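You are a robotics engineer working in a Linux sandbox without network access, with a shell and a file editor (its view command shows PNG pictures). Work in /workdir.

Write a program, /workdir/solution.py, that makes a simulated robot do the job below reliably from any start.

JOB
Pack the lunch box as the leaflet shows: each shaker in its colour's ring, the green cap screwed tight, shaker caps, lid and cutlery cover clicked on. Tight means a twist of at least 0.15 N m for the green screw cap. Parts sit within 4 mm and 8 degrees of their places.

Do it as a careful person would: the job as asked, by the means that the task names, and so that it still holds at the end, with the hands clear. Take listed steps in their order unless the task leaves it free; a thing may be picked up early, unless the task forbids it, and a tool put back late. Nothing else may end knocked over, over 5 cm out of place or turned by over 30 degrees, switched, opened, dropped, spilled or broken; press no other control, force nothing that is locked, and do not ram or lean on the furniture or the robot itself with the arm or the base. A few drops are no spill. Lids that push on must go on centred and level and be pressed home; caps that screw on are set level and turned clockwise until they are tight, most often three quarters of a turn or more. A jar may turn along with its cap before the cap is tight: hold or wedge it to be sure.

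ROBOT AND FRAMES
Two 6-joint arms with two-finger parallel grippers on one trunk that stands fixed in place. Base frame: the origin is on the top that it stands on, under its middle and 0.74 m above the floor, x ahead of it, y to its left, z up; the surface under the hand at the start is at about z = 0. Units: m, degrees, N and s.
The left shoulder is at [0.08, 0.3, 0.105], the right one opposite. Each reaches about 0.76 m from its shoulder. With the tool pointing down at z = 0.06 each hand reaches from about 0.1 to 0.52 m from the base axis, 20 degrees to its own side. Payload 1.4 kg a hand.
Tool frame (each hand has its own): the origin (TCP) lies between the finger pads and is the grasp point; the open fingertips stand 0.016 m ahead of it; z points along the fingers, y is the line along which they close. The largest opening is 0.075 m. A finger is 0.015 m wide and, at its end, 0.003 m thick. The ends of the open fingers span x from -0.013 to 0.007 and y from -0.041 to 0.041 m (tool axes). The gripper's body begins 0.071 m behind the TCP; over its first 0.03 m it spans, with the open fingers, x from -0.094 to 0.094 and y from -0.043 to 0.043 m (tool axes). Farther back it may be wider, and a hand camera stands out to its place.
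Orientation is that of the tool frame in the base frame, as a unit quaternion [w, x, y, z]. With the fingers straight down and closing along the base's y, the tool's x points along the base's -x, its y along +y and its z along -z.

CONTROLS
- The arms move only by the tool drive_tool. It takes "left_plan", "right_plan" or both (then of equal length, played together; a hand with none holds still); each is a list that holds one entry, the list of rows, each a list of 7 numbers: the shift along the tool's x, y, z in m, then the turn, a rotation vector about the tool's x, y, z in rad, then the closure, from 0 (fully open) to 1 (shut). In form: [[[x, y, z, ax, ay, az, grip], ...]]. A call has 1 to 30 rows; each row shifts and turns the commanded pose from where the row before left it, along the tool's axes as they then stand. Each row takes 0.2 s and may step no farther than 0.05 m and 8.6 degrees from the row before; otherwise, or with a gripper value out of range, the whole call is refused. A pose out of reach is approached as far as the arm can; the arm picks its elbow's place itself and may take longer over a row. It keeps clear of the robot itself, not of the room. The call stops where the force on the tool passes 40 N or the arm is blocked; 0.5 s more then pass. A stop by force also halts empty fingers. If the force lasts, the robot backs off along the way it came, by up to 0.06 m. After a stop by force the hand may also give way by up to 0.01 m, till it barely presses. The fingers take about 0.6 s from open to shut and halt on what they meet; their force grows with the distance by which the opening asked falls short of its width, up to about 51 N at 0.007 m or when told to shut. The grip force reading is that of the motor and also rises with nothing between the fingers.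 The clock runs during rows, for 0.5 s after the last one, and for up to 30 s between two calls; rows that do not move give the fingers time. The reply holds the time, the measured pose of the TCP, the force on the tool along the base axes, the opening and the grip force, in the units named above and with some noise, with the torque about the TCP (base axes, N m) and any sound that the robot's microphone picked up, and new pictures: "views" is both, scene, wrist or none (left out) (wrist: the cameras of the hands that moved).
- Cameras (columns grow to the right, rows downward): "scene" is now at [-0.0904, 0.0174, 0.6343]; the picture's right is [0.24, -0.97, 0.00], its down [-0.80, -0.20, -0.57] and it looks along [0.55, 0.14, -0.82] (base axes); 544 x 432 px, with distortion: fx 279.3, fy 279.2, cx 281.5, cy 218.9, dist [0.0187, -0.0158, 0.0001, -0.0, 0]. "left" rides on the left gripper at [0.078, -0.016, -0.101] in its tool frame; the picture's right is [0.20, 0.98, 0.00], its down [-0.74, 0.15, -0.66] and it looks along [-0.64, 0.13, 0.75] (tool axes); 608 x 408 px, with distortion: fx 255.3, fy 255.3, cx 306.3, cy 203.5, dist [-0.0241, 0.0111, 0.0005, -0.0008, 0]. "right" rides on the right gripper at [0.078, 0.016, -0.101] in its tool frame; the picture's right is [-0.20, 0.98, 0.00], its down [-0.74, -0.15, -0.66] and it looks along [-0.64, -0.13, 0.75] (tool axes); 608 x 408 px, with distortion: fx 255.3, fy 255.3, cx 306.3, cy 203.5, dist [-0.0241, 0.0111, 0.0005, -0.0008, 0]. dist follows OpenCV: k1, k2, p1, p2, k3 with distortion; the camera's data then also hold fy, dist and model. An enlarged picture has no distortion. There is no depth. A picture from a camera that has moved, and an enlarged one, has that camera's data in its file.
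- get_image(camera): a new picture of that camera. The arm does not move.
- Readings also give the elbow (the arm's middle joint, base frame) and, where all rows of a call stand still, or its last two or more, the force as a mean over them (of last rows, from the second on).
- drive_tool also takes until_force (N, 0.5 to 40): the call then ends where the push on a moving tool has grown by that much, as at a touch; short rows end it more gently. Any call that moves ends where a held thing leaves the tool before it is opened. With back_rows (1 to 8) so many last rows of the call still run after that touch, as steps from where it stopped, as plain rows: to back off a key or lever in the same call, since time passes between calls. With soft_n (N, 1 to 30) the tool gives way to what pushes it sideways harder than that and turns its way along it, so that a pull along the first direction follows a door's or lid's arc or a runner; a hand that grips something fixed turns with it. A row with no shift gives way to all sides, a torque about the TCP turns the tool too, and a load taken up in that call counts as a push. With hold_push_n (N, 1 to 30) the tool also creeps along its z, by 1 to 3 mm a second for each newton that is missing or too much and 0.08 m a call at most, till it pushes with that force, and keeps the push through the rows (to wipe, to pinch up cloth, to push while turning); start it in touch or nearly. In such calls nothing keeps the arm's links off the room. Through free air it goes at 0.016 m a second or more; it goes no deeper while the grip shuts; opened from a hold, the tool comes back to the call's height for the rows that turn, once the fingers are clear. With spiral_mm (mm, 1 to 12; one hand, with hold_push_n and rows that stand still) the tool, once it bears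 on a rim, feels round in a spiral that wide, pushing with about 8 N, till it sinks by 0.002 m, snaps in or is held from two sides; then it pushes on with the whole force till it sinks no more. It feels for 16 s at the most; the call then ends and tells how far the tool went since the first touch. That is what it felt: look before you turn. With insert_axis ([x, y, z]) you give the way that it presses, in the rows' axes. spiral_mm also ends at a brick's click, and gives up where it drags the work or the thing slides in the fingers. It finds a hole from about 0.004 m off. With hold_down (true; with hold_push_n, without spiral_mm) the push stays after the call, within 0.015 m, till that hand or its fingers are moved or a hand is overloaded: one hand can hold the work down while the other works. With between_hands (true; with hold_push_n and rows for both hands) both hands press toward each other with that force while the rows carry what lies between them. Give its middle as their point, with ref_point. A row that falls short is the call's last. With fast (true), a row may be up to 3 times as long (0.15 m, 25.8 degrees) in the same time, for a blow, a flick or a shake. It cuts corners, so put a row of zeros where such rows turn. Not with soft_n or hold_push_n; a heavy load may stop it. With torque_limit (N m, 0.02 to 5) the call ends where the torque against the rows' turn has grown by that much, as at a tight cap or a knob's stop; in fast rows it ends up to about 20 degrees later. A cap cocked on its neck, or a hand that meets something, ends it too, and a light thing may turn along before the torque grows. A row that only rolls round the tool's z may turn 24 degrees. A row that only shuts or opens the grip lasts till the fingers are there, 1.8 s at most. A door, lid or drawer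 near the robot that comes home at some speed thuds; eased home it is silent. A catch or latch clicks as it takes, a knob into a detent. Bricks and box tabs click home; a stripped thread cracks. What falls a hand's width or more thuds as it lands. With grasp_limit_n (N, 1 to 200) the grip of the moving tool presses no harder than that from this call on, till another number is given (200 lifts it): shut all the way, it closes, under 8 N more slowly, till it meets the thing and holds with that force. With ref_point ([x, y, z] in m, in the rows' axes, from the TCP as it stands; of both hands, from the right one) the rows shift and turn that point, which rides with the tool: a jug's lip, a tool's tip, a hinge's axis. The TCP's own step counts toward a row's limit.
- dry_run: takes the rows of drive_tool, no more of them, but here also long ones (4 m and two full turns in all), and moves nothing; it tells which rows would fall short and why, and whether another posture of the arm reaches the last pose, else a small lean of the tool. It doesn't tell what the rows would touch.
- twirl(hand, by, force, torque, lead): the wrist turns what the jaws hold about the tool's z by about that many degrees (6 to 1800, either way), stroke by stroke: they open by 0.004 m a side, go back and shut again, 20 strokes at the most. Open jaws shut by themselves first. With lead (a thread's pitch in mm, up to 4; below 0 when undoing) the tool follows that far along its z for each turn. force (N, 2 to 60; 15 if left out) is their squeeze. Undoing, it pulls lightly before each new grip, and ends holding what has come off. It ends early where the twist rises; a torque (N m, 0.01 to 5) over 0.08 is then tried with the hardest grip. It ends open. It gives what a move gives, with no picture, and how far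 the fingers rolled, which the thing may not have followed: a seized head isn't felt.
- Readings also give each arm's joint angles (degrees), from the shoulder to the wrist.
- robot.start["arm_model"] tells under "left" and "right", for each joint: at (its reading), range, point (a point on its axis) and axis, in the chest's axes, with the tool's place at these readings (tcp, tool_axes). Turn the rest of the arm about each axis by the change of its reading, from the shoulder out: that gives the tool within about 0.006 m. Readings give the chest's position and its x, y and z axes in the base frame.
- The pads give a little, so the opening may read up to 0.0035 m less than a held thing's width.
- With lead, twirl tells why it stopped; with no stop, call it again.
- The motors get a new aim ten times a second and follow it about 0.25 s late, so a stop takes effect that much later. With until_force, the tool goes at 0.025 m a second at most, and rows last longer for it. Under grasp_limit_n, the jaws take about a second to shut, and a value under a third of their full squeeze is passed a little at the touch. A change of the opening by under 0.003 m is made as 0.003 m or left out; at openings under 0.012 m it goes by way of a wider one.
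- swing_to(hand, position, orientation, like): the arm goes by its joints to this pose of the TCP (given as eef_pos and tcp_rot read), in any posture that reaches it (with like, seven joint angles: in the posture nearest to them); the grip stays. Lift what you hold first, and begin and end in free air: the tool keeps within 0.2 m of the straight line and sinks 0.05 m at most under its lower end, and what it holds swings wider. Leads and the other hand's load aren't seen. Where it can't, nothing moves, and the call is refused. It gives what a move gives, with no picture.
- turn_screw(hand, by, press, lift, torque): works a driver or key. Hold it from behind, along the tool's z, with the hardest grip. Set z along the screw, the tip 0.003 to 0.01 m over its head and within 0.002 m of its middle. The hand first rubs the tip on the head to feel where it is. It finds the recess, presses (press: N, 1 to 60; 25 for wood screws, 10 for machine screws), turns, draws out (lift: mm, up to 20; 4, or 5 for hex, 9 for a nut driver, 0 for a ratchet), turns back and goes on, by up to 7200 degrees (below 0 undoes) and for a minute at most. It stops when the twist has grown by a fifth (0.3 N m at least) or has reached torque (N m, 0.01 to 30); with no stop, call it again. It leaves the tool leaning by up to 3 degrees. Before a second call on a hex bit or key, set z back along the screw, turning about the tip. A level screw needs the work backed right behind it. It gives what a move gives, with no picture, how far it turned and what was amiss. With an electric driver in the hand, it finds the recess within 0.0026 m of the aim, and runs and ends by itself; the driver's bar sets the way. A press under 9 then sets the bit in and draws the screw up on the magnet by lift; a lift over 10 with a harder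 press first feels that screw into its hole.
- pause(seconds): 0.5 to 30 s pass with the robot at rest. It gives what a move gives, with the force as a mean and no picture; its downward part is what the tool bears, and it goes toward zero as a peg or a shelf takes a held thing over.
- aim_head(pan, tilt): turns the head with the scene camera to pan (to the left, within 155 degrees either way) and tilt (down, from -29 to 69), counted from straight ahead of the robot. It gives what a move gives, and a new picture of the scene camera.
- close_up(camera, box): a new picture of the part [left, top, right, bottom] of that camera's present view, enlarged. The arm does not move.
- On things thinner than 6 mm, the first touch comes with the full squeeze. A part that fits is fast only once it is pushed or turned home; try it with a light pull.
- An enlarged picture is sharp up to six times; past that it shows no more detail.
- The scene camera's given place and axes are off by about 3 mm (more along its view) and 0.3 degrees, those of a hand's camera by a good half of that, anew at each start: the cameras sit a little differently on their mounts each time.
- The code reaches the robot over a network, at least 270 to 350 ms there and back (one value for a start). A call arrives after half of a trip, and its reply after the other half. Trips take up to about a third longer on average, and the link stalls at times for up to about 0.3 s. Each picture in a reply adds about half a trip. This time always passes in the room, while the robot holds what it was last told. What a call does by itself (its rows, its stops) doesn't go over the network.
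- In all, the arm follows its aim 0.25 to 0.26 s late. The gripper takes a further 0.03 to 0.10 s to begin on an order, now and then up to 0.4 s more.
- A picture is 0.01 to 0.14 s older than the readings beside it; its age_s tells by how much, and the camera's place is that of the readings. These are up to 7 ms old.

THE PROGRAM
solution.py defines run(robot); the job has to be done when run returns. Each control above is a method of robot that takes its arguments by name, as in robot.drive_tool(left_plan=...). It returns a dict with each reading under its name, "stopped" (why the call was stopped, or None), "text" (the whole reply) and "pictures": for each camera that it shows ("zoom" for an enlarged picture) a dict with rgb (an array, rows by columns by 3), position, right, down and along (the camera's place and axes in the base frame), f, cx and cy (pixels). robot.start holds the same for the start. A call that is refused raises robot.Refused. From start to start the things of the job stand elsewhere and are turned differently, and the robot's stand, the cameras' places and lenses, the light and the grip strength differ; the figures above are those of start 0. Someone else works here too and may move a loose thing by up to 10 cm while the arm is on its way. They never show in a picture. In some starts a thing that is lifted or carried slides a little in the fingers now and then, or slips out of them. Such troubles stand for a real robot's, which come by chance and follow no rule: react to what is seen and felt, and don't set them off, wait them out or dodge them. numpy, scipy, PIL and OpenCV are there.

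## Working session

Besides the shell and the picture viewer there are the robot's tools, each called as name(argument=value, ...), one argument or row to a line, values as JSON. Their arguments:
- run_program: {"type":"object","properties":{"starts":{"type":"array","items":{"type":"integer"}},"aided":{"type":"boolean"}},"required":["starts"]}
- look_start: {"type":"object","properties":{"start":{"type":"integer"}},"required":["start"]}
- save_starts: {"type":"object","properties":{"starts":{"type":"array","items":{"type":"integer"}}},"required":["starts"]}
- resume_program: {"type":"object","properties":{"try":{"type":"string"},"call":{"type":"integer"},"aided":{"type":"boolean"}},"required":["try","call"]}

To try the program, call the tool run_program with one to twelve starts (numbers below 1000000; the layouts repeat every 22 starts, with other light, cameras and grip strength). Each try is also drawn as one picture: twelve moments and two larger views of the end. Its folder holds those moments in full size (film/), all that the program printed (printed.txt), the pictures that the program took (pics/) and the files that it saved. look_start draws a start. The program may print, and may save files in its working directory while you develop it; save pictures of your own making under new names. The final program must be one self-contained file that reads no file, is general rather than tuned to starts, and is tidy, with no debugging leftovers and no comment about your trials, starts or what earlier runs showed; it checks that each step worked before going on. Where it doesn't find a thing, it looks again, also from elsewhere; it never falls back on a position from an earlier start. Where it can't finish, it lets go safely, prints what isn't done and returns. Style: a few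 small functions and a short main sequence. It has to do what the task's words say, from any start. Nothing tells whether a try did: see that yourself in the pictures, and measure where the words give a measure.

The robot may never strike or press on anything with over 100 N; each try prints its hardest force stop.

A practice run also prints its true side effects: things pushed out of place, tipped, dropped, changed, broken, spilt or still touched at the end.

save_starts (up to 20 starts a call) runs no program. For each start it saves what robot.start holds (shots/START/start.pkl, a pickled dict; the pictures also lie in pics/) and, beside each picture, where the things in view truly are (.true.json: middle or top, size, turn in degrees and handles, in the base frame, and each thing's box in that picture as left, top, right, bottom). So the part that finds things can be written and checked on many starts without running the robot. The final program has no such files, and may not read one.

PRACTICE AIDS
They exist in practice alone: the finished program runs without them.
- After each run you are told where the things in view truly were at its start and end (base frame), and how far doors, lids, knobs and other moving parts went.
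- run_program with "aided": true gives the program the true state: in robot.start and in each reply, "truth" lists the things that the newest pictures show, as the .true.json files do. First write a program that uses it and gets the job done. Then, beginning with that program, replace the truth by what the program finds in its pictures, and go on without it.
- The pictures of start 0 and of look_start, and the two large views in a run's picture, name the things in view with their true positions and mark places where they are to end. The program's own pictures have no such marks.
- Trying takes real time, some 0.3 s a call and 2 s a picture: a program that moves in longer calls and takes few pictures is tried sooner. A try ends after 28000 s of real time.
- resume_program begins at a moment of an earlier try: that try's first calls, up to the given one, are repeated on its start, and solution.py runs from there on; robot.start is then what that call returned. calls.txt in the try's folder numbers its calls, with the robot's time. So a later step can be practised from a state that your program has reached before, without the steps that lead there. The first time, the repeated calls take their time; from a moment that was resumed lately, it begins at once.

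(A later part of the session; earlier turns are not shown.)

```bash
cd /workdir; wc -l src/*; cat src/l_moves.py
```

```text
    66 src/a_geometry.py
   118 src/b_solids.py
   115 src/c_parts.py
   203 src/d_fit.py
    99 src/e_kin.py
    75 src/f_search.py
   209 src/g_arm.py
   171 src/h_scene.py
   116 src/i_route.py
   112 src/j_calibrate.py
   126 src/k_plan.py
   565 src/l_moves.py
   127 src/m_job.py
  2102 total
# ---------------------------------------------------------------- keeping track of things

def refit(scene, part, view, loose, span, pivot=None):
    """Fits a part to a picture; the box together with its dividers."""
    riders = [other for other in scene.parts.values() if other.carrier is part and other.kind.thin]
    solids = part.kind.solids + [Solid('white', carried(rider.offset, rider.kind.solids[0].points)) for rider in riders]
    return Fit([view], solids, part.pose, loose, span, scene.bodies(part, *riders), pivot, 1500 if part.kind.radius > 70 else 500)


def freedom(part, sideways):
    """How far a part that lies by itself may be from where it is thought to be."""
    if part.fallen:
        return 4, sideways, sideways, 8, 2, 0
    height = 10 if part.adrift else 2.5 if part.kind.soft else 1.2
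    tilt = 0 if part.kind is TOMATO else 4 if part.adrift or part.kind is FRITTATA else 0.3 if part.kind.period else 0
    return sideways, sideways, height, tilt, tilt, 3 if part.kind.period else 0


def locate(scene, part, view):
    """Finds a part in a picture, where it was or else round about, and first what it rides on. Gives how far it was off."""
    expected, root, last = part.pose, part.root, part.root.pose
    fit = refit(scene, root, view, freedom(root, 2 * root.doubt), max(2 + 2 * root.doubt, 10 if root.kind in (BOX, LID) else 6))
    if fit.score < 0.7:  # In an unusual posture the arm misjudges its height.
        wide = refit(scene, root, view, np.maximum(freedom(root, 7), (0, 0, 6, 0, 0, 0)), 12)
        note('  wide', root.name, round(fit.score, 2), round(wide.score, 2), twist(inv(root.pose) @ wide.pose).round(1))
        fit = wide if wide.score > fit.score + 0.12 else fit
    if fit.score < (0.85 if root.adrift else 0.65) and (at := pick_out(scene, root, [view], 0, root.pose[:2, 3], 140)) is not None:
        note('  search', root.name, round(fit.score, 2), fit.count, twist(inv(root.pose) @ at).round(1))
        root.put(at)
        fit = max(fit, refit(scene, root, view, freedom(root, 3), 4), key=lambda each: each.score)
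    if fit.score < (0.48 if apart(fit.pose, last) < 8 else 0.62) or fit.count < 25:
        note('  lost', root.name, round(fit.score, 2), fit.count)
        root.put(last)
        root.ghosts.append(last)
        root.lose()
        raise Trouble(f'the {root.name} is not where it was')
    root.put(fit.pose)
    root.doubt = 1.5
    note('  locate', root.name, round(fit.score, 2), fit.count, twist(inv(expected) @ part.pose).round(1))
    if part is not root:
        part.put(refit(scene, part, view, (0.5, 0.5, 0.3, 0, 0, 0), 2).pose, part.carrier)
    return norm((part.pose - expected)[:3, 3])


def keep_up(scene, view):
    """Follows the loose things in a picture that someone has moved."""
    for part in scene.loose():
        if part.known and not part.kind.thin and in_sight(view, part, 300):
            fit = refit(scene, part, view, freedom(part, 2 * part.doubt), 2 + 2 * part.doubt)
            if fit.score < 0.35 and fit.count > 25 and (at := pick_out(scene, part, [view], SURE, part.pose[:2, 3], 120)) is not None:
                note('  moved', part.name, round(fit.score, 2), twist(inv(part.pose) @ at).round(1))
                part.put(at)
                part.doubt = 3


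def check_hold(scene, part):
    """Finds how a part lies in the fingers. Gives whether the picture bears that out."""
    arm, kind = part.carrier, part.kind
    view = arm.look(part.hem if kind.radius < 70 else None)
    tilts = (1, 2, 1) if kind.height > 20 or kind.period else (0, 0, 0)
    loose = (2.5, 0.8, 0, 0, 0, 0) if kind is TOMATO else (2.5, 0.8, 2.5, *tilts)
    fit = refit(scene, part, view, loose, 5, arm.pose)
    if fit.score < 0.7:
        wide = refit(scene, part, view, np.multiply(loose, (3, 1, 3, 1, 4, 1)), 12, arm.pose)
        fit = wide if wide.score > max(fit.score + 0.2, 0.65) else fit
    if not kind.period and not kind.soft and norm(fit.pose[:3, 3] - view.eye) < norm(part.pose[:3, 3] - view.eye) - 1:
        fit = refit(scene, part, view, (2.5, 0.8, 0.3, *tilts), 5, arm.pose @ turn(y=-38))  # Nothing slides toward the camera.
    scene.robot.keep(view, part, fit)
    note('  in hand', part.name, round(fit.score, 2), fit.count, twist(inv(arm.pose) @ fit.pose @ inv(part.offset)).round(1))
    if fit.score > 0.45:
        part.put(fit.pose, arm)
    return fit.score > 0.45 or kind is TOMATO


def slid(part):
    """How far along a held part the fingers are from where its hold has them."""
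    return inv(part.offset)[0, 3] - part.hold.grasp[0, 3]


def sight_along(scene, part):
    """Finds a held divider by its top edge and near end. Gives whether its line is as it was, as it isn't after a slide."""
    arm, before, fits = part.carrier, part.pose, []
    corner = np.array([-part.kind.half, 0, part.kind.height])
    view = arm.look(carried(before, corner + [(x, 0, z) for x in (-12, 45) for z in (0, -36)]))
    for along in (0, 14, -14, 28, 42):
        if not fits or fits[-1].score < 0.8:
            part.put(before @ shift(x=along), arm)
            for loose, span in (((0, 1, 0, 0.3, 0, 0.5), 4), ((6, 0, 0, 0, 0, 0), 12), ((1, 0.5, 0, 0.3, 0, 0.5), 3)):
                fit = refit(scene, part, view, loose, span, before @ shift(*part.hold.grasp[:3, 3]))
                part.put(fit.pose, arm)
            fits.append(fit)
    fit = max(fits, key=lambda each: each.score)
    part.put(fit.pose if fit.score > 0.6 else before, arm)
    along, aside, _ = carried(inv(before) @ fit.pose, corner) - corner
    scene.robot.keep(view, part, fit, before)
    note('  along', part.name, round(fit.score, 2), fit.count, round(along, 2), round(aside, 2), twist(inv(before) @ fit.pose).round(1), [round(each.score, 2) for each in fits])
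    return fit.score > 0.6 and abs(aside) < 0.5 and abs(slid(part)) < 12


def blur(scene, arm, part, tool):
    """How loosely a picture taken with the tool at this pose would pin a part down."""
    view, held = copy(arm.frame), held_by(scene, arm)
    view.pose = tool @ arm.mount
    view.screens = hand_bodies(tool, arm.opening) + ([(held.kind.solids, tool @ held.offset)] if held else [])
    outline = Outline(view, part.kind.solids[:1], part.pose, most=150)
    if outline.coloured.sum() < 15:
        return np.inf
    slope = outline.misses(part.pose)[1][outline.coloured]
    doubt = np.diag(inv(slope.T @ slope * min(20 / len(slope), 0.5) + np.diag([0.1, 0.1, 1, 5, 5, 1])))
    return np.sqrt(doubt[0] + doubt[1] + doubt[5] * np.radians(part.kind.radius) ** 2 * bool(part.kind.period))


def look_at(scene, arm, part, above, onward=SINK):
    """A picture of a part from a pose over it, or from the best pose near by if that one shows it badly."""
    best, middle = (blur(scene, arm, part, above) if ease(scene, arm, above, arm.gape) > 0 else np.inf, above), level(above)
    note('  blur', part.name, round(best[0], 2))
    if best[0] > (1 if part.kind.thin else 1.7):
        attitudes = [inv(middle) @ above] + [turn(x=180)] * (not held_by(scene, arm))
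        tools = [middle @ turn(z=spin) @ shift(*aside) @ attitude for attitude in attitudes for spin in (0, 40, -40, 80, -80)
                 for aside in product((0, -50, 60, 150), (0, 70, -70, 150, -150), (15, 70))]
        gaps = room(scene, tools, *outfit(scene, arm), held_by(scene, arm))
        options = [(blur(scene, arm, part, tool) + norm(twist(inv(above) @ tool)) / 500, tool)
                   for tool, gap in zip(tools, gaps) if gap > 10 and ease(scene, arm, tool, arm.gape) > 3]
        best = min([best, *options], key=lambda option: option[0])
        note('  side view', round(best[0], 2), twist(inv(middle) @ best[1] @ inv(above) @ middle).round())
    travel(scene, arm, best[1], onward=onward)
    view = arm.look()
    keep_up(scene, view)
    return view


def seek(scene, parts):
    """Finds those of some parts that are missing: from the head, with the arms in two postures, then from the hands.
    A find that isn't clear counts only when there is no better one."""
    def missing():
        return [part for part in parts if not part.known]

    views = survey(scene, missing(), [PARKED, TUCKED]) if missing() else []
    for arm in scene.arms:
        for tool in viewpoints(scene, arm, [part for part in scene.parts.values() if part.known], 10) if missing() else ():
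            if missing():
                with suppress(Trouble):
                    travel(scene, arm, tool)
                views.append(arm.look())
                find(scene, parts, views[-1:], SURE, views[-1].eye[:2], 400)
    find(scene, parts, views, -0.1)
    if missing():
        raise Trouble('not found: ' + ', '.join(part.name for part in missing()))


# ---------------------------------------------------------------- picking up and putting down

def poise(scene, part, at, hold):
    """The tool's pose for a hold on a part at a pose, and the pose clear above that."""
    cost, tool = stance(scene, part, at, hold)
    if cost > 130:
        raise Trouble(f'the {hold.arm.hand} hand cannot get there with the {part.name}')
    return tool, shift(z=headroom(scene, part, at)) @ tool


def widest(scene, part, hold, tool):
    """The opening that leaves the fingers most play between a part and what is round it."""
    def play(opening):
        gap = room(scene, [tool, shift(z=12) @ tool], *hand_points(hold.arm.hand, opening), part).min()
        return min(gap + 2.5, (opening - hold.width) / 2) + 0.03 * opening

    return max(np.minimum(hold.gape + np.arange(0, 13, 2), WIDEST), key=play)


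def approach(scene, part, hold):
    """Brings the open hand over a part, following it if it has been moved. Gives the tool's pose for the grip."""
    arm, off = hold.arm, np.inf
    for _ in range(6):
        tool, above = poise(scene, part, part.steady, hold)
        if off > 15:
            arm.closure = 1 - min(hold.gape + 25, WIDEST) / WIDEST
            off = locate(scene, part, look_at(scene, arm, part, above))
            continue
        arm.closure = 1 - widest(scene, part, hold, tool) / WIDEST
        travel(scene, arm, above, 1.5)
        if part.kind.thin or blur(scene, arm, part, arm.pose) > 3:
            return tool
        before = part.steady
        off = locate(scene, part, arm.look(part.hem if part.kind.radius < 70 else None))
        if off < 3:
            return part.steady @ inv(before) @ tool
    raise Trouble(f'the {part.name} does not keep its place')


def has(hold):
    """Whether the fingers feel something that fits a hold."""
    return hold.arm.clench > 0.7 and hold.arm.opening > max(hold.width - 4.5, 1.2)


def attach(scene, part, hold, tool):
    """Counts a part as held, by fingers that were to close at the pose `tool`."""
    miss = inv(hold.arm.pose) @ tool
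    part.carrier, part.offset, part.hold, part.adrift = hold.arm, shift(miss[0, 3], 0, miss[2, 3]) @ inv(hold.grasp), hold, False
    if part.kind.thin:
        sight_along(scene, part)


def clasp(part, hold):
    """Shuts the fingers on a part. On a soft one they go only just past its width, and farther if they feel too little."""
    if not part.kind.soft:
        return hold.arm.grip(0, part.kind.force)
    for depth in (0.7, 1.0, 1.3, 1.6):
        hold.arm.grip(hold.width - depth, part.kind.force)
        note('  clasp', depth, round(hold.arm.opening, 1), hold.arm.clench)
        if hold.arm.clench > 1.7:
            return
        hold.arm.grip(hold.gape, part.kind.force)


def take(scene, part, hold):
    """Takes hold of a part where it lies."""
    arm = hold.arm
    part.failures.append((arm.hand, hold.tilt))
    tool = approach(scene, part, hold)
    down = arm.settle(tool, part.kind.soft) < 4.5
    if down:
        arm.relax()
        clasp(part, hold)
    note('  grasp', part.name, twist(inv(tool) @ arm.pose).round(1), 'opening', round(arm.opening, 1), hold.width, arm.clench)
    if not down or not has(hold) or arm.opening > hold.width + (4 if part.kind is FRITTATA else 2.5) + abs(hold.sway) / 2:
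        arm.relax()
        arm.grip(max(hold.gape + 4, arm.opening))
        arm.slide(shift(z=headroom(scene, part, part.pose)) @ tool)
        raise Trouble(f'the fingers missed the {part.name}')
    part.failures.pop()
    part.origin = part.pose if part.fallen else level(part.pose)
    attach(scene, part, hold, tool)


def fetch(scene, part, hold):
    """Picks a part up and lifts it clear."""
    take(scene, part, hold)
    hold.arm.slide(shift(z=headroom(scene, part, part.pose)) @ hold.arm.tool(hold.arm.goal))
    if not has(hold):
        raise Trouble(f'the {part.name} has slipped out')


def let_go(scene, part, carrier=None):
    """Opens the fingers a little and draws them up."""
    arm = part.carrier
    arm.relax()
    part.put(part.pose, carrier)
    arm.grip(part.hold.gape, part.kind.force)
    arm.slide(shift(z=headroom(scene, part, part.pose)) @ arm.tool(arm.goal))


def set_down(scene, part, spot):
    """Puts a held part down."""
    arm = part.carrier
    tool, above = poise(scene, part, spot, part.hold)
    travel(scene, arm, above, 0.8 if part.kind.thin else np.inf)
    if not part.hold.sway and not part.kind.thin:
        check_hold(scene, part)
    tool = tool @ inv(part.hold.grasp) @ inv(part.offset)
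    arm.settle(tool, part.kind.soft)
    let_go(scene, part)
    part.put(spot if part.fallen else level(part.pose, spot[2, 3]))
    part.doubt = 3


def regrip(scene, part):
    """Stands a divider that has slid in the fingers on the table, which sets it level, and takes it anew."""
    arm, hold = part.carrier, part.hold
    spots = sorted(free_spots(scene, part), key=lambda spot: stretch(arm, spot[:3, 3], 250, 370) + 0.1 * apart(spot, part.pose))
    if not spots:
        raise Trouble(f'there is no room to take the {part.name} anew')
    tool, above = poise(scene, part, min(spots[:40], key=lambda spot: stance(scene, part, spot, hold)[0]), hold)
    note('  regrip', twist(tool @ inv(hold.grasp)).round())
    arm.slide(shift(z=35) @ arm.tool(arm.goal))
    down = tool @ inv(hold.grasp) @ shift(x=slid(part)) @ hold.grasp
    travel(scene, arm, shift(z=85) @ down)
    arm.slide(shift(z=-3) @ down, 4)
    arm.relax()
    arm.grip(13)
    arm.settle(tool)
    arm.grip(0, part.kind.force)
    if not has(hold):
        raise Trouble(f'the {part.name} has fallen over')
    attach(scene, part, hold, tool)
    arm.slide(above)


def free_hands(scene, but=None):
    """After trouble: puts back what a hand still holds, and gives up as lost what it doesn't hold any more."""
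    for arm in scene.arms:
        if part := held_by(scene, arm):
            arm.relax()
            if not has(part.hold):
                part.lose(0)
                arm.grip(WIDEST)
            elif part is not but:
                set_down(scene, part, part.origin)


def draw_near(scene, part):
    """Draws a part that no hand can take toward the nearer arm, with the shut fingertips pressing on a corner of its top."""
    arm = min(scene.arms, key=lambda each: norm(part.pose[:3, 3] - foot(each.hand)))
    top, options = part.kind.solids[0].points.max(0), []
    for corner in carried(part.pose, [np.maximum(top - (14, 12, 0), 0) * (i, j, 1) for i in (-1, 1) for j in (-1, 1)]):
        outward = heading(corner - foot(arm.hand))
        for tilt, roll, veer, far in product((25, 35, 45, 52, 58), (0, 90, -90), (0, 20, -20, 40, -40), (110, 75, 45)):
            tool = pose(corner, (0, 0, outward)) @ turn(y=-tilt) @ DOWN @ pose((0, 0, -16), (0, 0, roll))
            pull = turn(z=outward + veer) @ shift(x=-far) @ turn(z=-outward - veer)
            tools = [shift(z=35) @ tool, shift(z=-4) @ tool, pull @ tool]
            if min(ease(scene, arm, each, 0) for each in tools) > 2:
                gap = min(room(scene, tools, *hand_points(arm.hand, 0), part).min(),
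                          room(scene, [pull @ part.pose @ shift(z=3)], part.kind.hem * (1, 1, 0), np.full(len(part.kind.hem), 2), part)[0])
                options += [(tilt / 10 + abs(veer) / 20 - far / 15 + 2 * max(8 - gap, 0), tools[0], pull)] * bool(gap > 1)
    if not options or part.kind.thin or part.kind.height > part.kind.radius:
        part.ghosts += [part.pose] if part.doubt > 5 else []
        part.lose()
        raise Trouble(f'no hand can get at the {part.name}')
    _, above, pull = min(options, key=lambda option: option[0])
    before = level(part.pose)
    note('draw', _, arm.solve(above).round(), above[:3, 3].round(), pull[:2, 3].round())
    if locate(scene, part, look_at(scene, arm, part, above)) < 15:
        above = level(part.pose) @ inv(before) @ above
        arm.grip(0, 50)
        travel(scene, arm, above, 3)
        arm.slide(shift(z=-35) @ above, 4)
        arm.press(6)
        arm.slide(pull @ arm.tool(arm.goal), 6)
        arm.relax()
        arm.slide(shift(z=40) @ arm.tool(arm.goal))
        part.put(pull @ part.pose)
        part.failures.clear()
        locate(scene, part, look_at(scene, arm, part, arm.tool(arm.goal)))


def shove_plan(scene, cost):
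    """A hold on the box and a pose to slide it to by that hold, where it costs clearly less than now; or None."""
    box = scene['box']
    inside = [part for part in scene.parts.values() if part.root is box]
    start, takes = level(box.pose, 0), rated(scene, box, level(box.pose, 0), holds(scene, box))
    moves = np.array(list(product(range(-108, 109, 12), range(-108, 109, 12), range(-100, 101, 10))))
    moves = moves[norm(moves[:, :2], axis=1) < 115]
    costs = cost(np.array([start @ pose((x, y, 0), (0, 0, angle)) for x, y, angle in moves])) + 0.1 * norm(moves, axis=1)
    rim = np.concatenate([np.c_[BOX.solids[0].rim(80)[0], np.full(80, z)] for z in (5, 16)])
    least = min(room(scene, [start], rim, np.zeros(len(rim)), *inside)[0], 8) - 1
    for x, y, angle in moves[np.argsort(costs)[:(costs < 0.7 * cost(start[None])[0]).sum()]]:
        way = np.array([start @ pose((share * x, share * y, 0), (0, 0, share * angle)) for share in np.linspace(1, 0, 9)])
        if all(room(scene, part, rim, np.zeros(len(rim)), *inside).min() > gap for part, gap in ((way[:1], 12), (way, least))):
            for _, hold in takes[:8]:
                tools = way @ hold.grasp
                if min(ease(scene, hold.arm, tool, hold.gape) for tool in [shift(z=35) @ tools[0], *tools]) > 2 and \
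                        room(scene, tools, *hand_points(hold.arm.hand, hold.gape), *inside).min() > 5:
                    return hold, way[0]


def make_room(scene, places):
    """Slides the box by its wall, if places in it lie too near an arm's foot or too far from both."""
    box = scene['box']

    def awkward(poses):
        points = places @ poses[:, :3, :3].transpose(0, 2, 1) + poses[:, None, :3, 3]
        return np.min([stretch(arm, points, 190, 400) for arm in scene.arms], 0).max(1)

    if awkward(box.pose[None])[0] > 28 and (found := shove_plan(scene, awkward)):
        (hold, end), start = found, box.pose
        note('room', twist(inv(start) @ end).round(), awkward(np.array([start, end])).round(), hold.arm.hand, hold.tilt)
        take(scene, box, hold)
        try:
            if apart(box.pose, start) < 10:
                way = twist(inv(level(box.pose)) @ level(end, box.pose[2, 3] + 0.5))
                hold.arm.follow([hold.arm.solve(level(box.pose) @ pose(share * way[:3], share * way[3:]) @ inv(box.offset))
                                 for share in np.linspace(0, 1, 40)[1:]])
        finally:
            let_go(scene, box)
        box.put(level(box.pose, 0))
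        box.doubt = 3


# ---------------------------------------------------------------- fitting parts

UNGUIDED = (FRITTATA, ICE_PACK)  # No ring, seat or groove leads these to their places.


def slant(part, target):
    """The direction in which a part goes in at first."""
    return target[:3, :3] @ (-6.6 * part.kind.thin, 0, -10)


def aim_at(scene, part, step):
    """Carries a part over its place and measures both. Gives the part's target, turned as suits the hand."""
    arm, base = part.carrier, scene[step.base]
    for _ in range(4):
        tool, above = poise(scene, part, base.pose @ step.offset, part.hold)
        offset = inv(base.pose) @ tool @ inv(part.hold.grasp)
        view = look_at(scene, arm, base.root, above, slant(part, base.pose @ offset))
        if not has(part.hold) or not part.kind.thin and not check_hold(scene, part):
            raise Trouble(f'the {part.name} has slipped in the fingers')
        before = base.pose
        off = locate(scene, base, view)
        if part.kind in (LID, COVER) and off < 5:
            base.put(before)
        if off < 15:
            if not part.kind.thin or sight_along(scene, part):
                return base.pose @ offset
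            regrip(scene, part)
    raise Trouble(f'the {part.name} cannot be lined up with the {base.name}')


def proud(part, target):
    """How high a held part stands above its target."""
    return part.pose[2, 3] - target[2, 3]


def rest(scene, part, target):
    """Whether a part is down, or the fingertips are if they stand out beneath it."""
    return proud(part, target) + min(carried(inv(part.offset), PAD)[:, 2].min(), 0) < 4.5


def seat(scene, part, target):
    """Presses a part into its slots or its ring. On the ring's rim it feels for the way in."""
    arm = part.carrier
    if proud(part, target) > 4 and not part.kind.thin:
        arm.feel()
        note('  felt', twist(inv(target) @ part.pose).round(1))
        check_hold(scene, part)
    for force in (6, 12):
        if proud(part, target) > 1:
            arm.press(force)
    return proud(part, target) < 4 and lean(part.pose) < 8


def push_home(part, target):
    """Presses a part harder and harder, unless it stands on a rim. Gives whether it has snapped."""
    arm = part.carrier
    with suppress(Trouble):
        for force in (8, 14, 20, 26, 31, 36, 42):
            if arm.snapped or not -12 < proud(part, target) < (12 if force == 8 else 4.5):
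                break
            arm.press(force)
            note('  press', force, twist(inv(target) @ part.pose).round(1), arm.load)
    return arm.snapped


def click(scene, part, target):
    """Presses a part on till it snaps. If it doesn't, the hand feels for the way in and presses again."""
    if not push_home(part, target):
        part.carrier.relax()
        if proud(part, target) < 12:
            part.carrier.feel()
            note('  felt', twist(inv(target) @ part.pose).round(1))
    return push_home(part, target)


def stroke(part, target, grasp, force):
    """Turns a held cap once under a push, and takes a new grip for the next turn. Gives the torque that it took."""
    arm, torque = part.carrier, 0
    with suppress(Trouble):
        arm.press(force)
        arm.slide(target @ turn(z=-STROKE) @ grasp, 4)
        torque = arm.torque
        note('  turn', force, arm.torque, round(twist(arm.pose @ inv(arm.tool(arm.goal)))[5], 2), twist(inv(target) @ part.pose).round(1), arm.robot.last[arm.hand + '_contact_force'])
    return torque


def screw(scene, part, target):
    """Screws a cap on in short strokes, pressing so that its pot stays put, till the wrist feels that it is tight."""
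    arm, torques = part.carrier, [0, 0]
    arm.press(5)
    if proud(part, target) > 8:
        return False
    grasp = shift(z=1.5) @ inv(level(part.pose)) @ arm.pose
    for count in range(18):
        torques.append(stroke(part, target, grasp, 26 if torques[-1] > 0.12 or count > 11 else 14))
        if min(torques[-2:]) > 0.13 and torques[-1] > 0.28 or min(torques[-4:]) > 0.16:
            return True
        arm.relax()
        arm.grip(part.hold.width + 7)
        arm.slide(target @ turn(z=STROKE) @ grasp, 8)
        arm.grip(0, part.kind.force)
    return False


def lower(part, tools):
    """Takes the tool that holds a part through some poses and toward the last. Gives whether it wasn't held up on the way."""
    arm = part.carrier
    for tool in tools[:-1]:
        arm.slide(tool, 3)
        note('    at', twist(inv(tool) @ arm.pose).round(1))
        if arm.pose[2, 3] > tool[2, 3] + 9:
            return False
    arm.settle(tools[-1], part.kind.soft)
    return True


def astray(scene, step):
    """How far a picture shows a part that is down but still held to lie beside its place, if nothing guides it there."""
    part, base = scene[step.part], scene[step.base]
    if part.kind in UNGUIDED:
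        view = part.carrier.look()
        box = refit(scene, base, view, freedom(base, 2), 9)
        place = box.pose @ step.offset
        fit = Fit([view], part.kind.solids, shift(z=0.3 - proud(part, place)) @ part.pose, (2, 2, 0.6, 1.5, 1.5, 2), 6, scene.bodies(part))
        note('  astray', round(box.score, 2), round(fit.score, 2), twist(inv(place) @ fit.pose)[:3].round(1), twist(inv(base.pose) @ box.pose).round(1))
        if min(box.score, fit.score) > 0.6:
            return (fit.pose - place)[:2, 3]
    return np.zeros(2)


def insert(scene, part, step):
    """Lowers a held part into its place and makes it fast. Tries again where it catches on a rim or lands beside it."""
    arm, trim = part.carrier, np.zeros(2)
    for attempt, nudge in enumerate((0, 0, 1.4, -1.4)):
        target = shift(*trim) @ aim_at(scene, part, step) @ shift(y=nudge * part.kind.thin)
        tools = [target @ offset @ inv(part.offset) for offset in (*way_in(part.kind), shift())]
        above = shift(z=max(target[2, 3] + headroom(scene, part, target) - (tools[0] @ part.offset)[2, 3], 0)) @ tools[0]
        travel(scene, arm, above, 0.8, slant(part, target))
        arm.snapped = False
        if lower(part, tools) and step.finish(scene, part, target):
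            note('  down', twist(inv(target) @ part.pose).round(1), twist(inv(scene[step.base].pose @ step.offset) @ part.pose)[:3].round(1))
            off = astray(scene, step)
            if norm(off) < (2.1, 2.6, np.inf, np.inf)[attempt]:
                return
            trim = 0.8 * (trim + (part.pose - target)[:2, 3] - off)
        note('  caught', twist(inv(target) @ part.pose).round(1))
        arm.relax()
        arm.slide(above)
        scene[step.base].root.doubt = 4
        if part.kind.thin:
            regrip(scene, part)
    part.failures.append((arm.hand, part.hold.tilt))
    raise Trouble(f'the {part.name} does not go into its place')


def measure(scene, step, views):
    """Where the clearest of some pictures shows a part that has been put in, and whether that is off its place."""
    part, base = scene[step.part], scene[step.base]
    tilt = 0 if part.kind is TOMATO else 2
    at, score = part.pose, None
    for view in views:
        guess = at if score and score > 0.6 else part.pose
        fit = Fit([view], part.kind.solids, guess, (2.5, 2.5, 1, tilt, tilt, 4 if part.kind.period else 0), 8, scene.bodies(part))
        if fit.count >= 25 and (score is None or fit.score > score - 0.05):
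            at, score = fit.pose, fit.score
    place = part.like(base.pose @ step.offset)
    at = shift(z=max(place[2, 3] - at[2, 3], 0)) @ at
    off = twist(inv(place) @ at)
    note('  verify', part.name, score and round(score, 2), fit.count, off.round(1), twist(inv(base.pose @ step.offset) @ at)[:2].round(1))
    far, askew = (3.1, 6.5) if part.kind in UNGUIDED else (4.6, 8)
    return at, score is not None and (score < 0.35 or norm(off[:2]) > far or off[2] > 3.8 or norm(off[3:]) > askew)


def verify(scene, step):
    """Looks at a part with the hand that put it in, and counts it as loose again if it isn't in its place."""
    part, base = scene[step.part], scene[step.base]
    view = look_at(scene, part.hold.arm, part, base.pose @ part.lookout)
    locate(scene, base, view)
    at, amiss = measure(scene, step, [view])
    if amiss:
        at, amiss = measure(scene, step, [view, part.hold.arm.look(part.hem)])
    if amiss:
        scene.done.discard(part.name)
        part.put(at)
        part.adrift, part.doubt = proud(part, base.pose @ step.offset) > 2.5 or lean(at) > 3, 4
        raise Trouble(f'the {part.name} does not sit right')
    if step.finish is rest:
        part.put(level(at, (base.pose @ step.offset)[2, 3]), base)
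```

```bash
cd /workdir; cat src/m_job.py; cat dev/sh.sh; source dev/sh.sh; L 039_start184 "tomato 3" 200 | cut -c1-260 | head -150
```

```text
# ---------------------------------------------------------------- the job

# What goes where, in the leaflet's order: the part, its base, its pose on the base, and how it is made fast.
Step = namedtuple('Step', 'part base offset finish')
STEPS = [
    Step('long divider', 'box', shift(z=FLOOR), seat),
    Step('short divider', 'box', pose((0, 0, FLOOR), (0, 0, 90)), seat),
    Step('frittata 1', 'box', shift(-81.5, -ROW, FLOOR), rest),
    Step('frittata 2', 'box', shift(-30.5, -ROW, FLOOR), rest),
    Step('ice pack', 'box', shift(-55.75, ROW, FLOOR), rest),
    *(Step(f'tomato {k + 1}', 'box', shift(x, -ROW, FLOOR), rest) for k, x in enumerate(SEATS_X)),
    Step('pepper shaker', 'box', shift(PEPPER_X, ROW, FLOOR), seat),
    Step('salt shaker', 'box', shift(SALT_X, ROW, FLOOR), seat),
    Step('pot', 'box', shift(POT_X, ROW, FLOOR), seat),
    Step('black cap', 'pepper shaker', shift(z=36), click),
    Step('white cap', 'salt shaker', shift(z=36), click),
    Step('green cap', 'pot', shift(z=34), screw),
    Step('lid', 'box', shift(z=34), click),
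    Step('spoon', 'lid', shift(0, 13.3, 25), rest),
    Step('fork', 'lid', shift(0, -13.3, 25), rest),
    Step('cover', 'lid', shift(z=32.5), click),
]


def get_ready(scene):
    """Finds the things, and measures the arms' errors on them."""
    survey(scene, scene.parts.values(), [PARKED])
    scene.stake_out()
    scene['box'].period = 180
    for arm in scene.arms:
        calibrate(scene, arm)
    with suppress(Trouble):
        seek(scene, scene.loose())


def inspect(scene, base):
    """Looks from the head whether what lies loose in a base is still in its place, and closer where it seems not to be."""
    for arm in scene.arms:
        stow(scene, arm, PARKED)
    view, = head_view(scene, heading(base.pose[:, 3] - HEAD), lambda whole: [whole.crop(base.hem)])
    before, base.doubt = base.pose, 5
    moved = locate(scene, base, view) > 15
    doubtful = [step for step in STEPS if step.base == base.name and step.finish is rest and measure(scene, step, [view])[1]]
    base.put(base.pose if moved else before)
    base.doubt = 7 if moved else 2
    for step in doubtful:
        verify(scene, step)


def bring(scene, step):
    """Gets a part into a hand that can take it to its place, by way of the table if it needs another hold."""
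    part, base = scene[step.part], scene[step.base]
    for _ in range(5):
        hold, spot = plan(scene, part, base.pose @ step.offset)
        if hold is None or part.kind is COVER and part.failures and stretch(hold.arm, part.pose[:, 3], 0, 480):
            draw_near(scene, part)
            continue
        if part.kind in (LID, COVER) and spot is None:  # In the hand it will hide most of its base.
            locate(scene, base, look_at(scene, hold.arm, base, poise(scene, part, base.pose @ step.offset, hold)[1]))
        fetch(scene, part, hold)
        if spot is None:
            return
        set_down(scene, part, spot)
    raise Trouble(f'the {part.name} needs too many holds')


def pack(scene, step):
    """Takes one part to its place."""
    part, base = scene[step.part], scene[step.base]
    if part.carrier not in scene.arms:
        if part.kind in (LID, COVER):
            inspect(scene, base)
        elif base.kind is BOX:
            make_room(scene, np.array([each.offset[:3, 3] for each in STEPS if each.base == 'box' and each.part not in scene.done]))
        bring(scene, step)
    insert(scene, part, step)
    let_go(scene, part, base)
    part.put(part.like(base.pose @ step.offset), base)
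    scene.done.add(part.name)
    if part.kind is LID:
        part.put(base.pose @ step.offset)
        base.put(base.pose, part)
    elif step.finish in (rest, seat):
        part.lookout = inv(base.pose) @ part.hold.arm.tool(part.hold.arm.goal)
        verify(scene, step)


def work(scene):
    """Does the steps in their order, each again after trouble, till all are done or one has failed too often."""
    troubles = []
    while (step := next((step for step in STEPS if step.part not in scene.done), None)) and troubles.count(step.part) < 10:
        note('---', step.part, '#', scene.robot.n)
        for arm in scene.arms:
            arm.aim = None
        try:
            free_hands(scene, scene[step.part].kind.thin and troubles.count(step.part) % 4 < 3 and scene[step.part])
            seek(scene, [scene[step.base].root, scene[step.part]])
            pack(scene, step)
            scene.robot.mark(scene, step)
        except Exception as trouble:
            note(*[] if isinstance(trouble, Trouble) else [__import__('traceback').format_exc()])
            print('Trouble:', trouble)
            troubles.append(step.part)


def finish(scene):
    """Empties the hands, takes them clear, and tells what is left."""
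    for _ in range(3):
        try:
            free_hands(scene)
            for arm in scene.arms:
                stow(scene, arm)
            break
        except Exception as trouble:
            print('Trouble:', trouble)
    left = [step.part for step in STEPS if step.part not in scene.done]
    print('Not done: ' + ', '.join(left) if left else 'The lunch box is packed.')


def run(robot):
    scene = Scene(robot)
    try:
        get_ready(scene)
        work(scene)
    except Exception as trouble:
        print('Trouble:', trouble)
    finish(scene)
L () 
{ 
    awk "/--- $2/{c++} c>=1" runs/$1/log.txt | sed 's/  */ /g' | grep -v "blur\| at \[" | head -${3:-40} | cut -c1-160
}
--- tomato 3 # 375
plan tomato 3 0.7 ('right', 0.0) None 0.1 0.6
 locate tomato 3 1.0 53 [ 1.2 0.2 -2.3 0. -0. 0. ]
 locate tomato 3 0.96 334 [-0.6 0. 2. 0. 0. 0. ]
 settle 0 0.8 [0.5 0.1 1.3]
 clasp 0.7 23.8 0.1
 clasp 1.0 21.6 0.1
 clasp 1.3 22.7 0.1
 clasp 1.6 22.3 0.1
 grasp tomato 3 [0.5 0.1 1.1 0. 0.2 0.3] opening 29.5 24 0.1

Trouble: the fingers missed the tomato 3
--- tomato 3 # 401
plan tomato 3 0.8 ('right', 12.0) None 0.6 0.6
 locate tomato 3 0.77 55 [ 4.6 -1.6 -7.6 -0. 0. -0. ]
 locate tomato 3 0.92 334 [ 2.8 0.6 -3.4 -0. -0. -0. ]
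 locate tomato 3 0.93 334 [ 1.1 -0.4 -1.7 -0. 0. -0. ]
 settle 0 8.4 [ 0.2 -0.5 -4.6]
 clasp 0.7 23.4 0.1
 clasp 1.0 22.3 0.0
 clasp 1.3 22.3 0.0
 clasp 1.6 23.4 0.0
 grasp tomato 3 [ 0. -3. -5.3 0.7 0.3 0.2] opening 29.2 24 0.1

Trouble: the fingers missed the tomato 3
--- tomato 3 # 426
plan tomato 3 29.0 ('right', 0.0) None 28.4 0.6
 moved tomato 3 0.12 [-9.6 -0.4 16.1 -0. -0. 0. ]
 wide tomato 3 0.67 0.83 [ 3.6 -7. -15. 0. 0. -0. ]
 locate tomato 3 0.83 54 [ 3.6 -7. -15. 0. 0. -0. ]
 locate tomato 3 0.9 52 [ 4.6 8.1 -4.6 -0. 0. 0. ]

Trouble: the right hand cannot get there with the tomato 3
--- tomato 3 # 431

Trouble: no hand can get at the tomato 3
--- tomato 3 # 431
plan tomato 3 3.0 ('right', 24.0) None 0.9 0.6
 search tomato 3 0.76 54 [-0.2 -0.7 -0. 0. 0. -0. ]
 locate tomato 3 0.76 54 [ 14.7 -1.2 -15.4 -0. -0. -0. ]
 search tomato 3 0.84 61 [-14.5 2.5 15.4 0. 0. -0. ]
 locate tomato 3 0.87 63 [-4.2 0.4 3.5 0. 0. -0. ]
 locate tomato 3 0.96 364 [ 1.2 0.1 -0.3 -0. 0. 0. ]
 settle 0 5.7 [-0.1 0.1 -1. ]
 clasp 0.7 23.4 0.1
 clasp 1.0 23.4 0.0
 clasp 1.3 23.4 0.0
 clasp 1.6 22.3 0.1
 grasp tomato 3 [-0.3 -2. -1.5 0.4 -0.2 0.2] opening 29.2 24 0.0

Trouble: the fingers missed the tomato 3
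--- tomato 3 # 503
plan tomato 3 9.1 ('right', 12.0) None 4.5 0.6
 locate tomato 3 0.96 57 [-1. -2.4 -3. 0. -0. -0. ]
 locate tomato 3 0.98 334 [-0.1 0.7 1.9 -0. -0. -0. ]
 settle 0 5.6 [ 0.4 0.7 -2.1]
 clasp 0.7 22.3 0.1
 clasp 1.0 23.4 0.1
 clasp 1.3 23.4 0.0
 clasp 1.6 23.4 0.0
 grasp tomato 3 [-0.2 -1.5 -2.5 0.5 0.5 -0.1] opening 29.5 24 0.1

Trouble: the fingers missed the tomato 3
--- tomato 3 # 526
plan tomato 3 12.7 ('right', 35.0) None 6.6 0.6
 search tomato 3 0.83 64 [-12. -1.7 13.4 0. -0. 0. ]
 locate tomato 3 0.96 67 [-4.5 -3.4 5.7 0. -0. 0. ]
 locate tomato 3 0.93 364 [ 2.6 0.2 -0.9 -0. -0. 0. ]
 settle 0 1.5 [ 0.7 0.1 -0.7]
 clasp 0.7 22.3 0.1
 clasp 1.0 23.4 0.0
 clasp 1.3 22.3 0.0
 clasp 1.6 22.3 0.0
 grasp tomato 3 [ 0.5 0.1 -0.7 0.1 0.1 0.2] opening 29.5 24 0.1

Trouble: the fingers missed the tomato 3
--- tomato 3 # 549
plan tomato 3 8.2 ('right', 24.0) None 1.1 0.6
 locate tomato 3 0.97 61 [ 0.2 -0.9 -2.4 0. -0. -0. ]
 locate tomato 3 0.97 364 [ 0.3 1.2 0.9 -0. 0. 0. ]
 settle 0 1.3 [ 0.1 -0.3 -0.8]
 clasp 0.7 22.3 0.0
 clasp 1.0 23.4 0.1
 clasp 1.3 22.3 0.0
 clasp 1.6 22.3 0.1
 grasp tomato 3 [-0.3 -0.3 -0.9 0.1 -0.3 0. ] opening 29.5 24 0.1

Trouble: the fingers missed the tomato 3
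--- tomato 3 # 572
plan tomato 3 10.6 ('right', -12.0) [160. -20. 0.] 2.0 0.6
 locate tomato 3 1.0 48 [-6.9 -4.2 -6.4 0. -0. 0. ]
 wide tomato 3 0.0 0.0 [-7.3 3.6 10. -0. -0. -0. ]
 lost tomato 3 0.0 286

Trouble: the tomato 3 is not where it was
--- tomato 3 # 580
plan tomato 3 10.6 ('right', 0.0) None 2.7 0.6
 locate tomato 3 0.96 45 [ 13.5 -2.1 -24.3 -0. 0. -0. ]

Trouble: the right hand cannot get there with the tomato 3
Not done: tomato 3, pepper shaker, salt shaker, pot, black cap, white cap, green cap, lid, spoon, fork, cover
```

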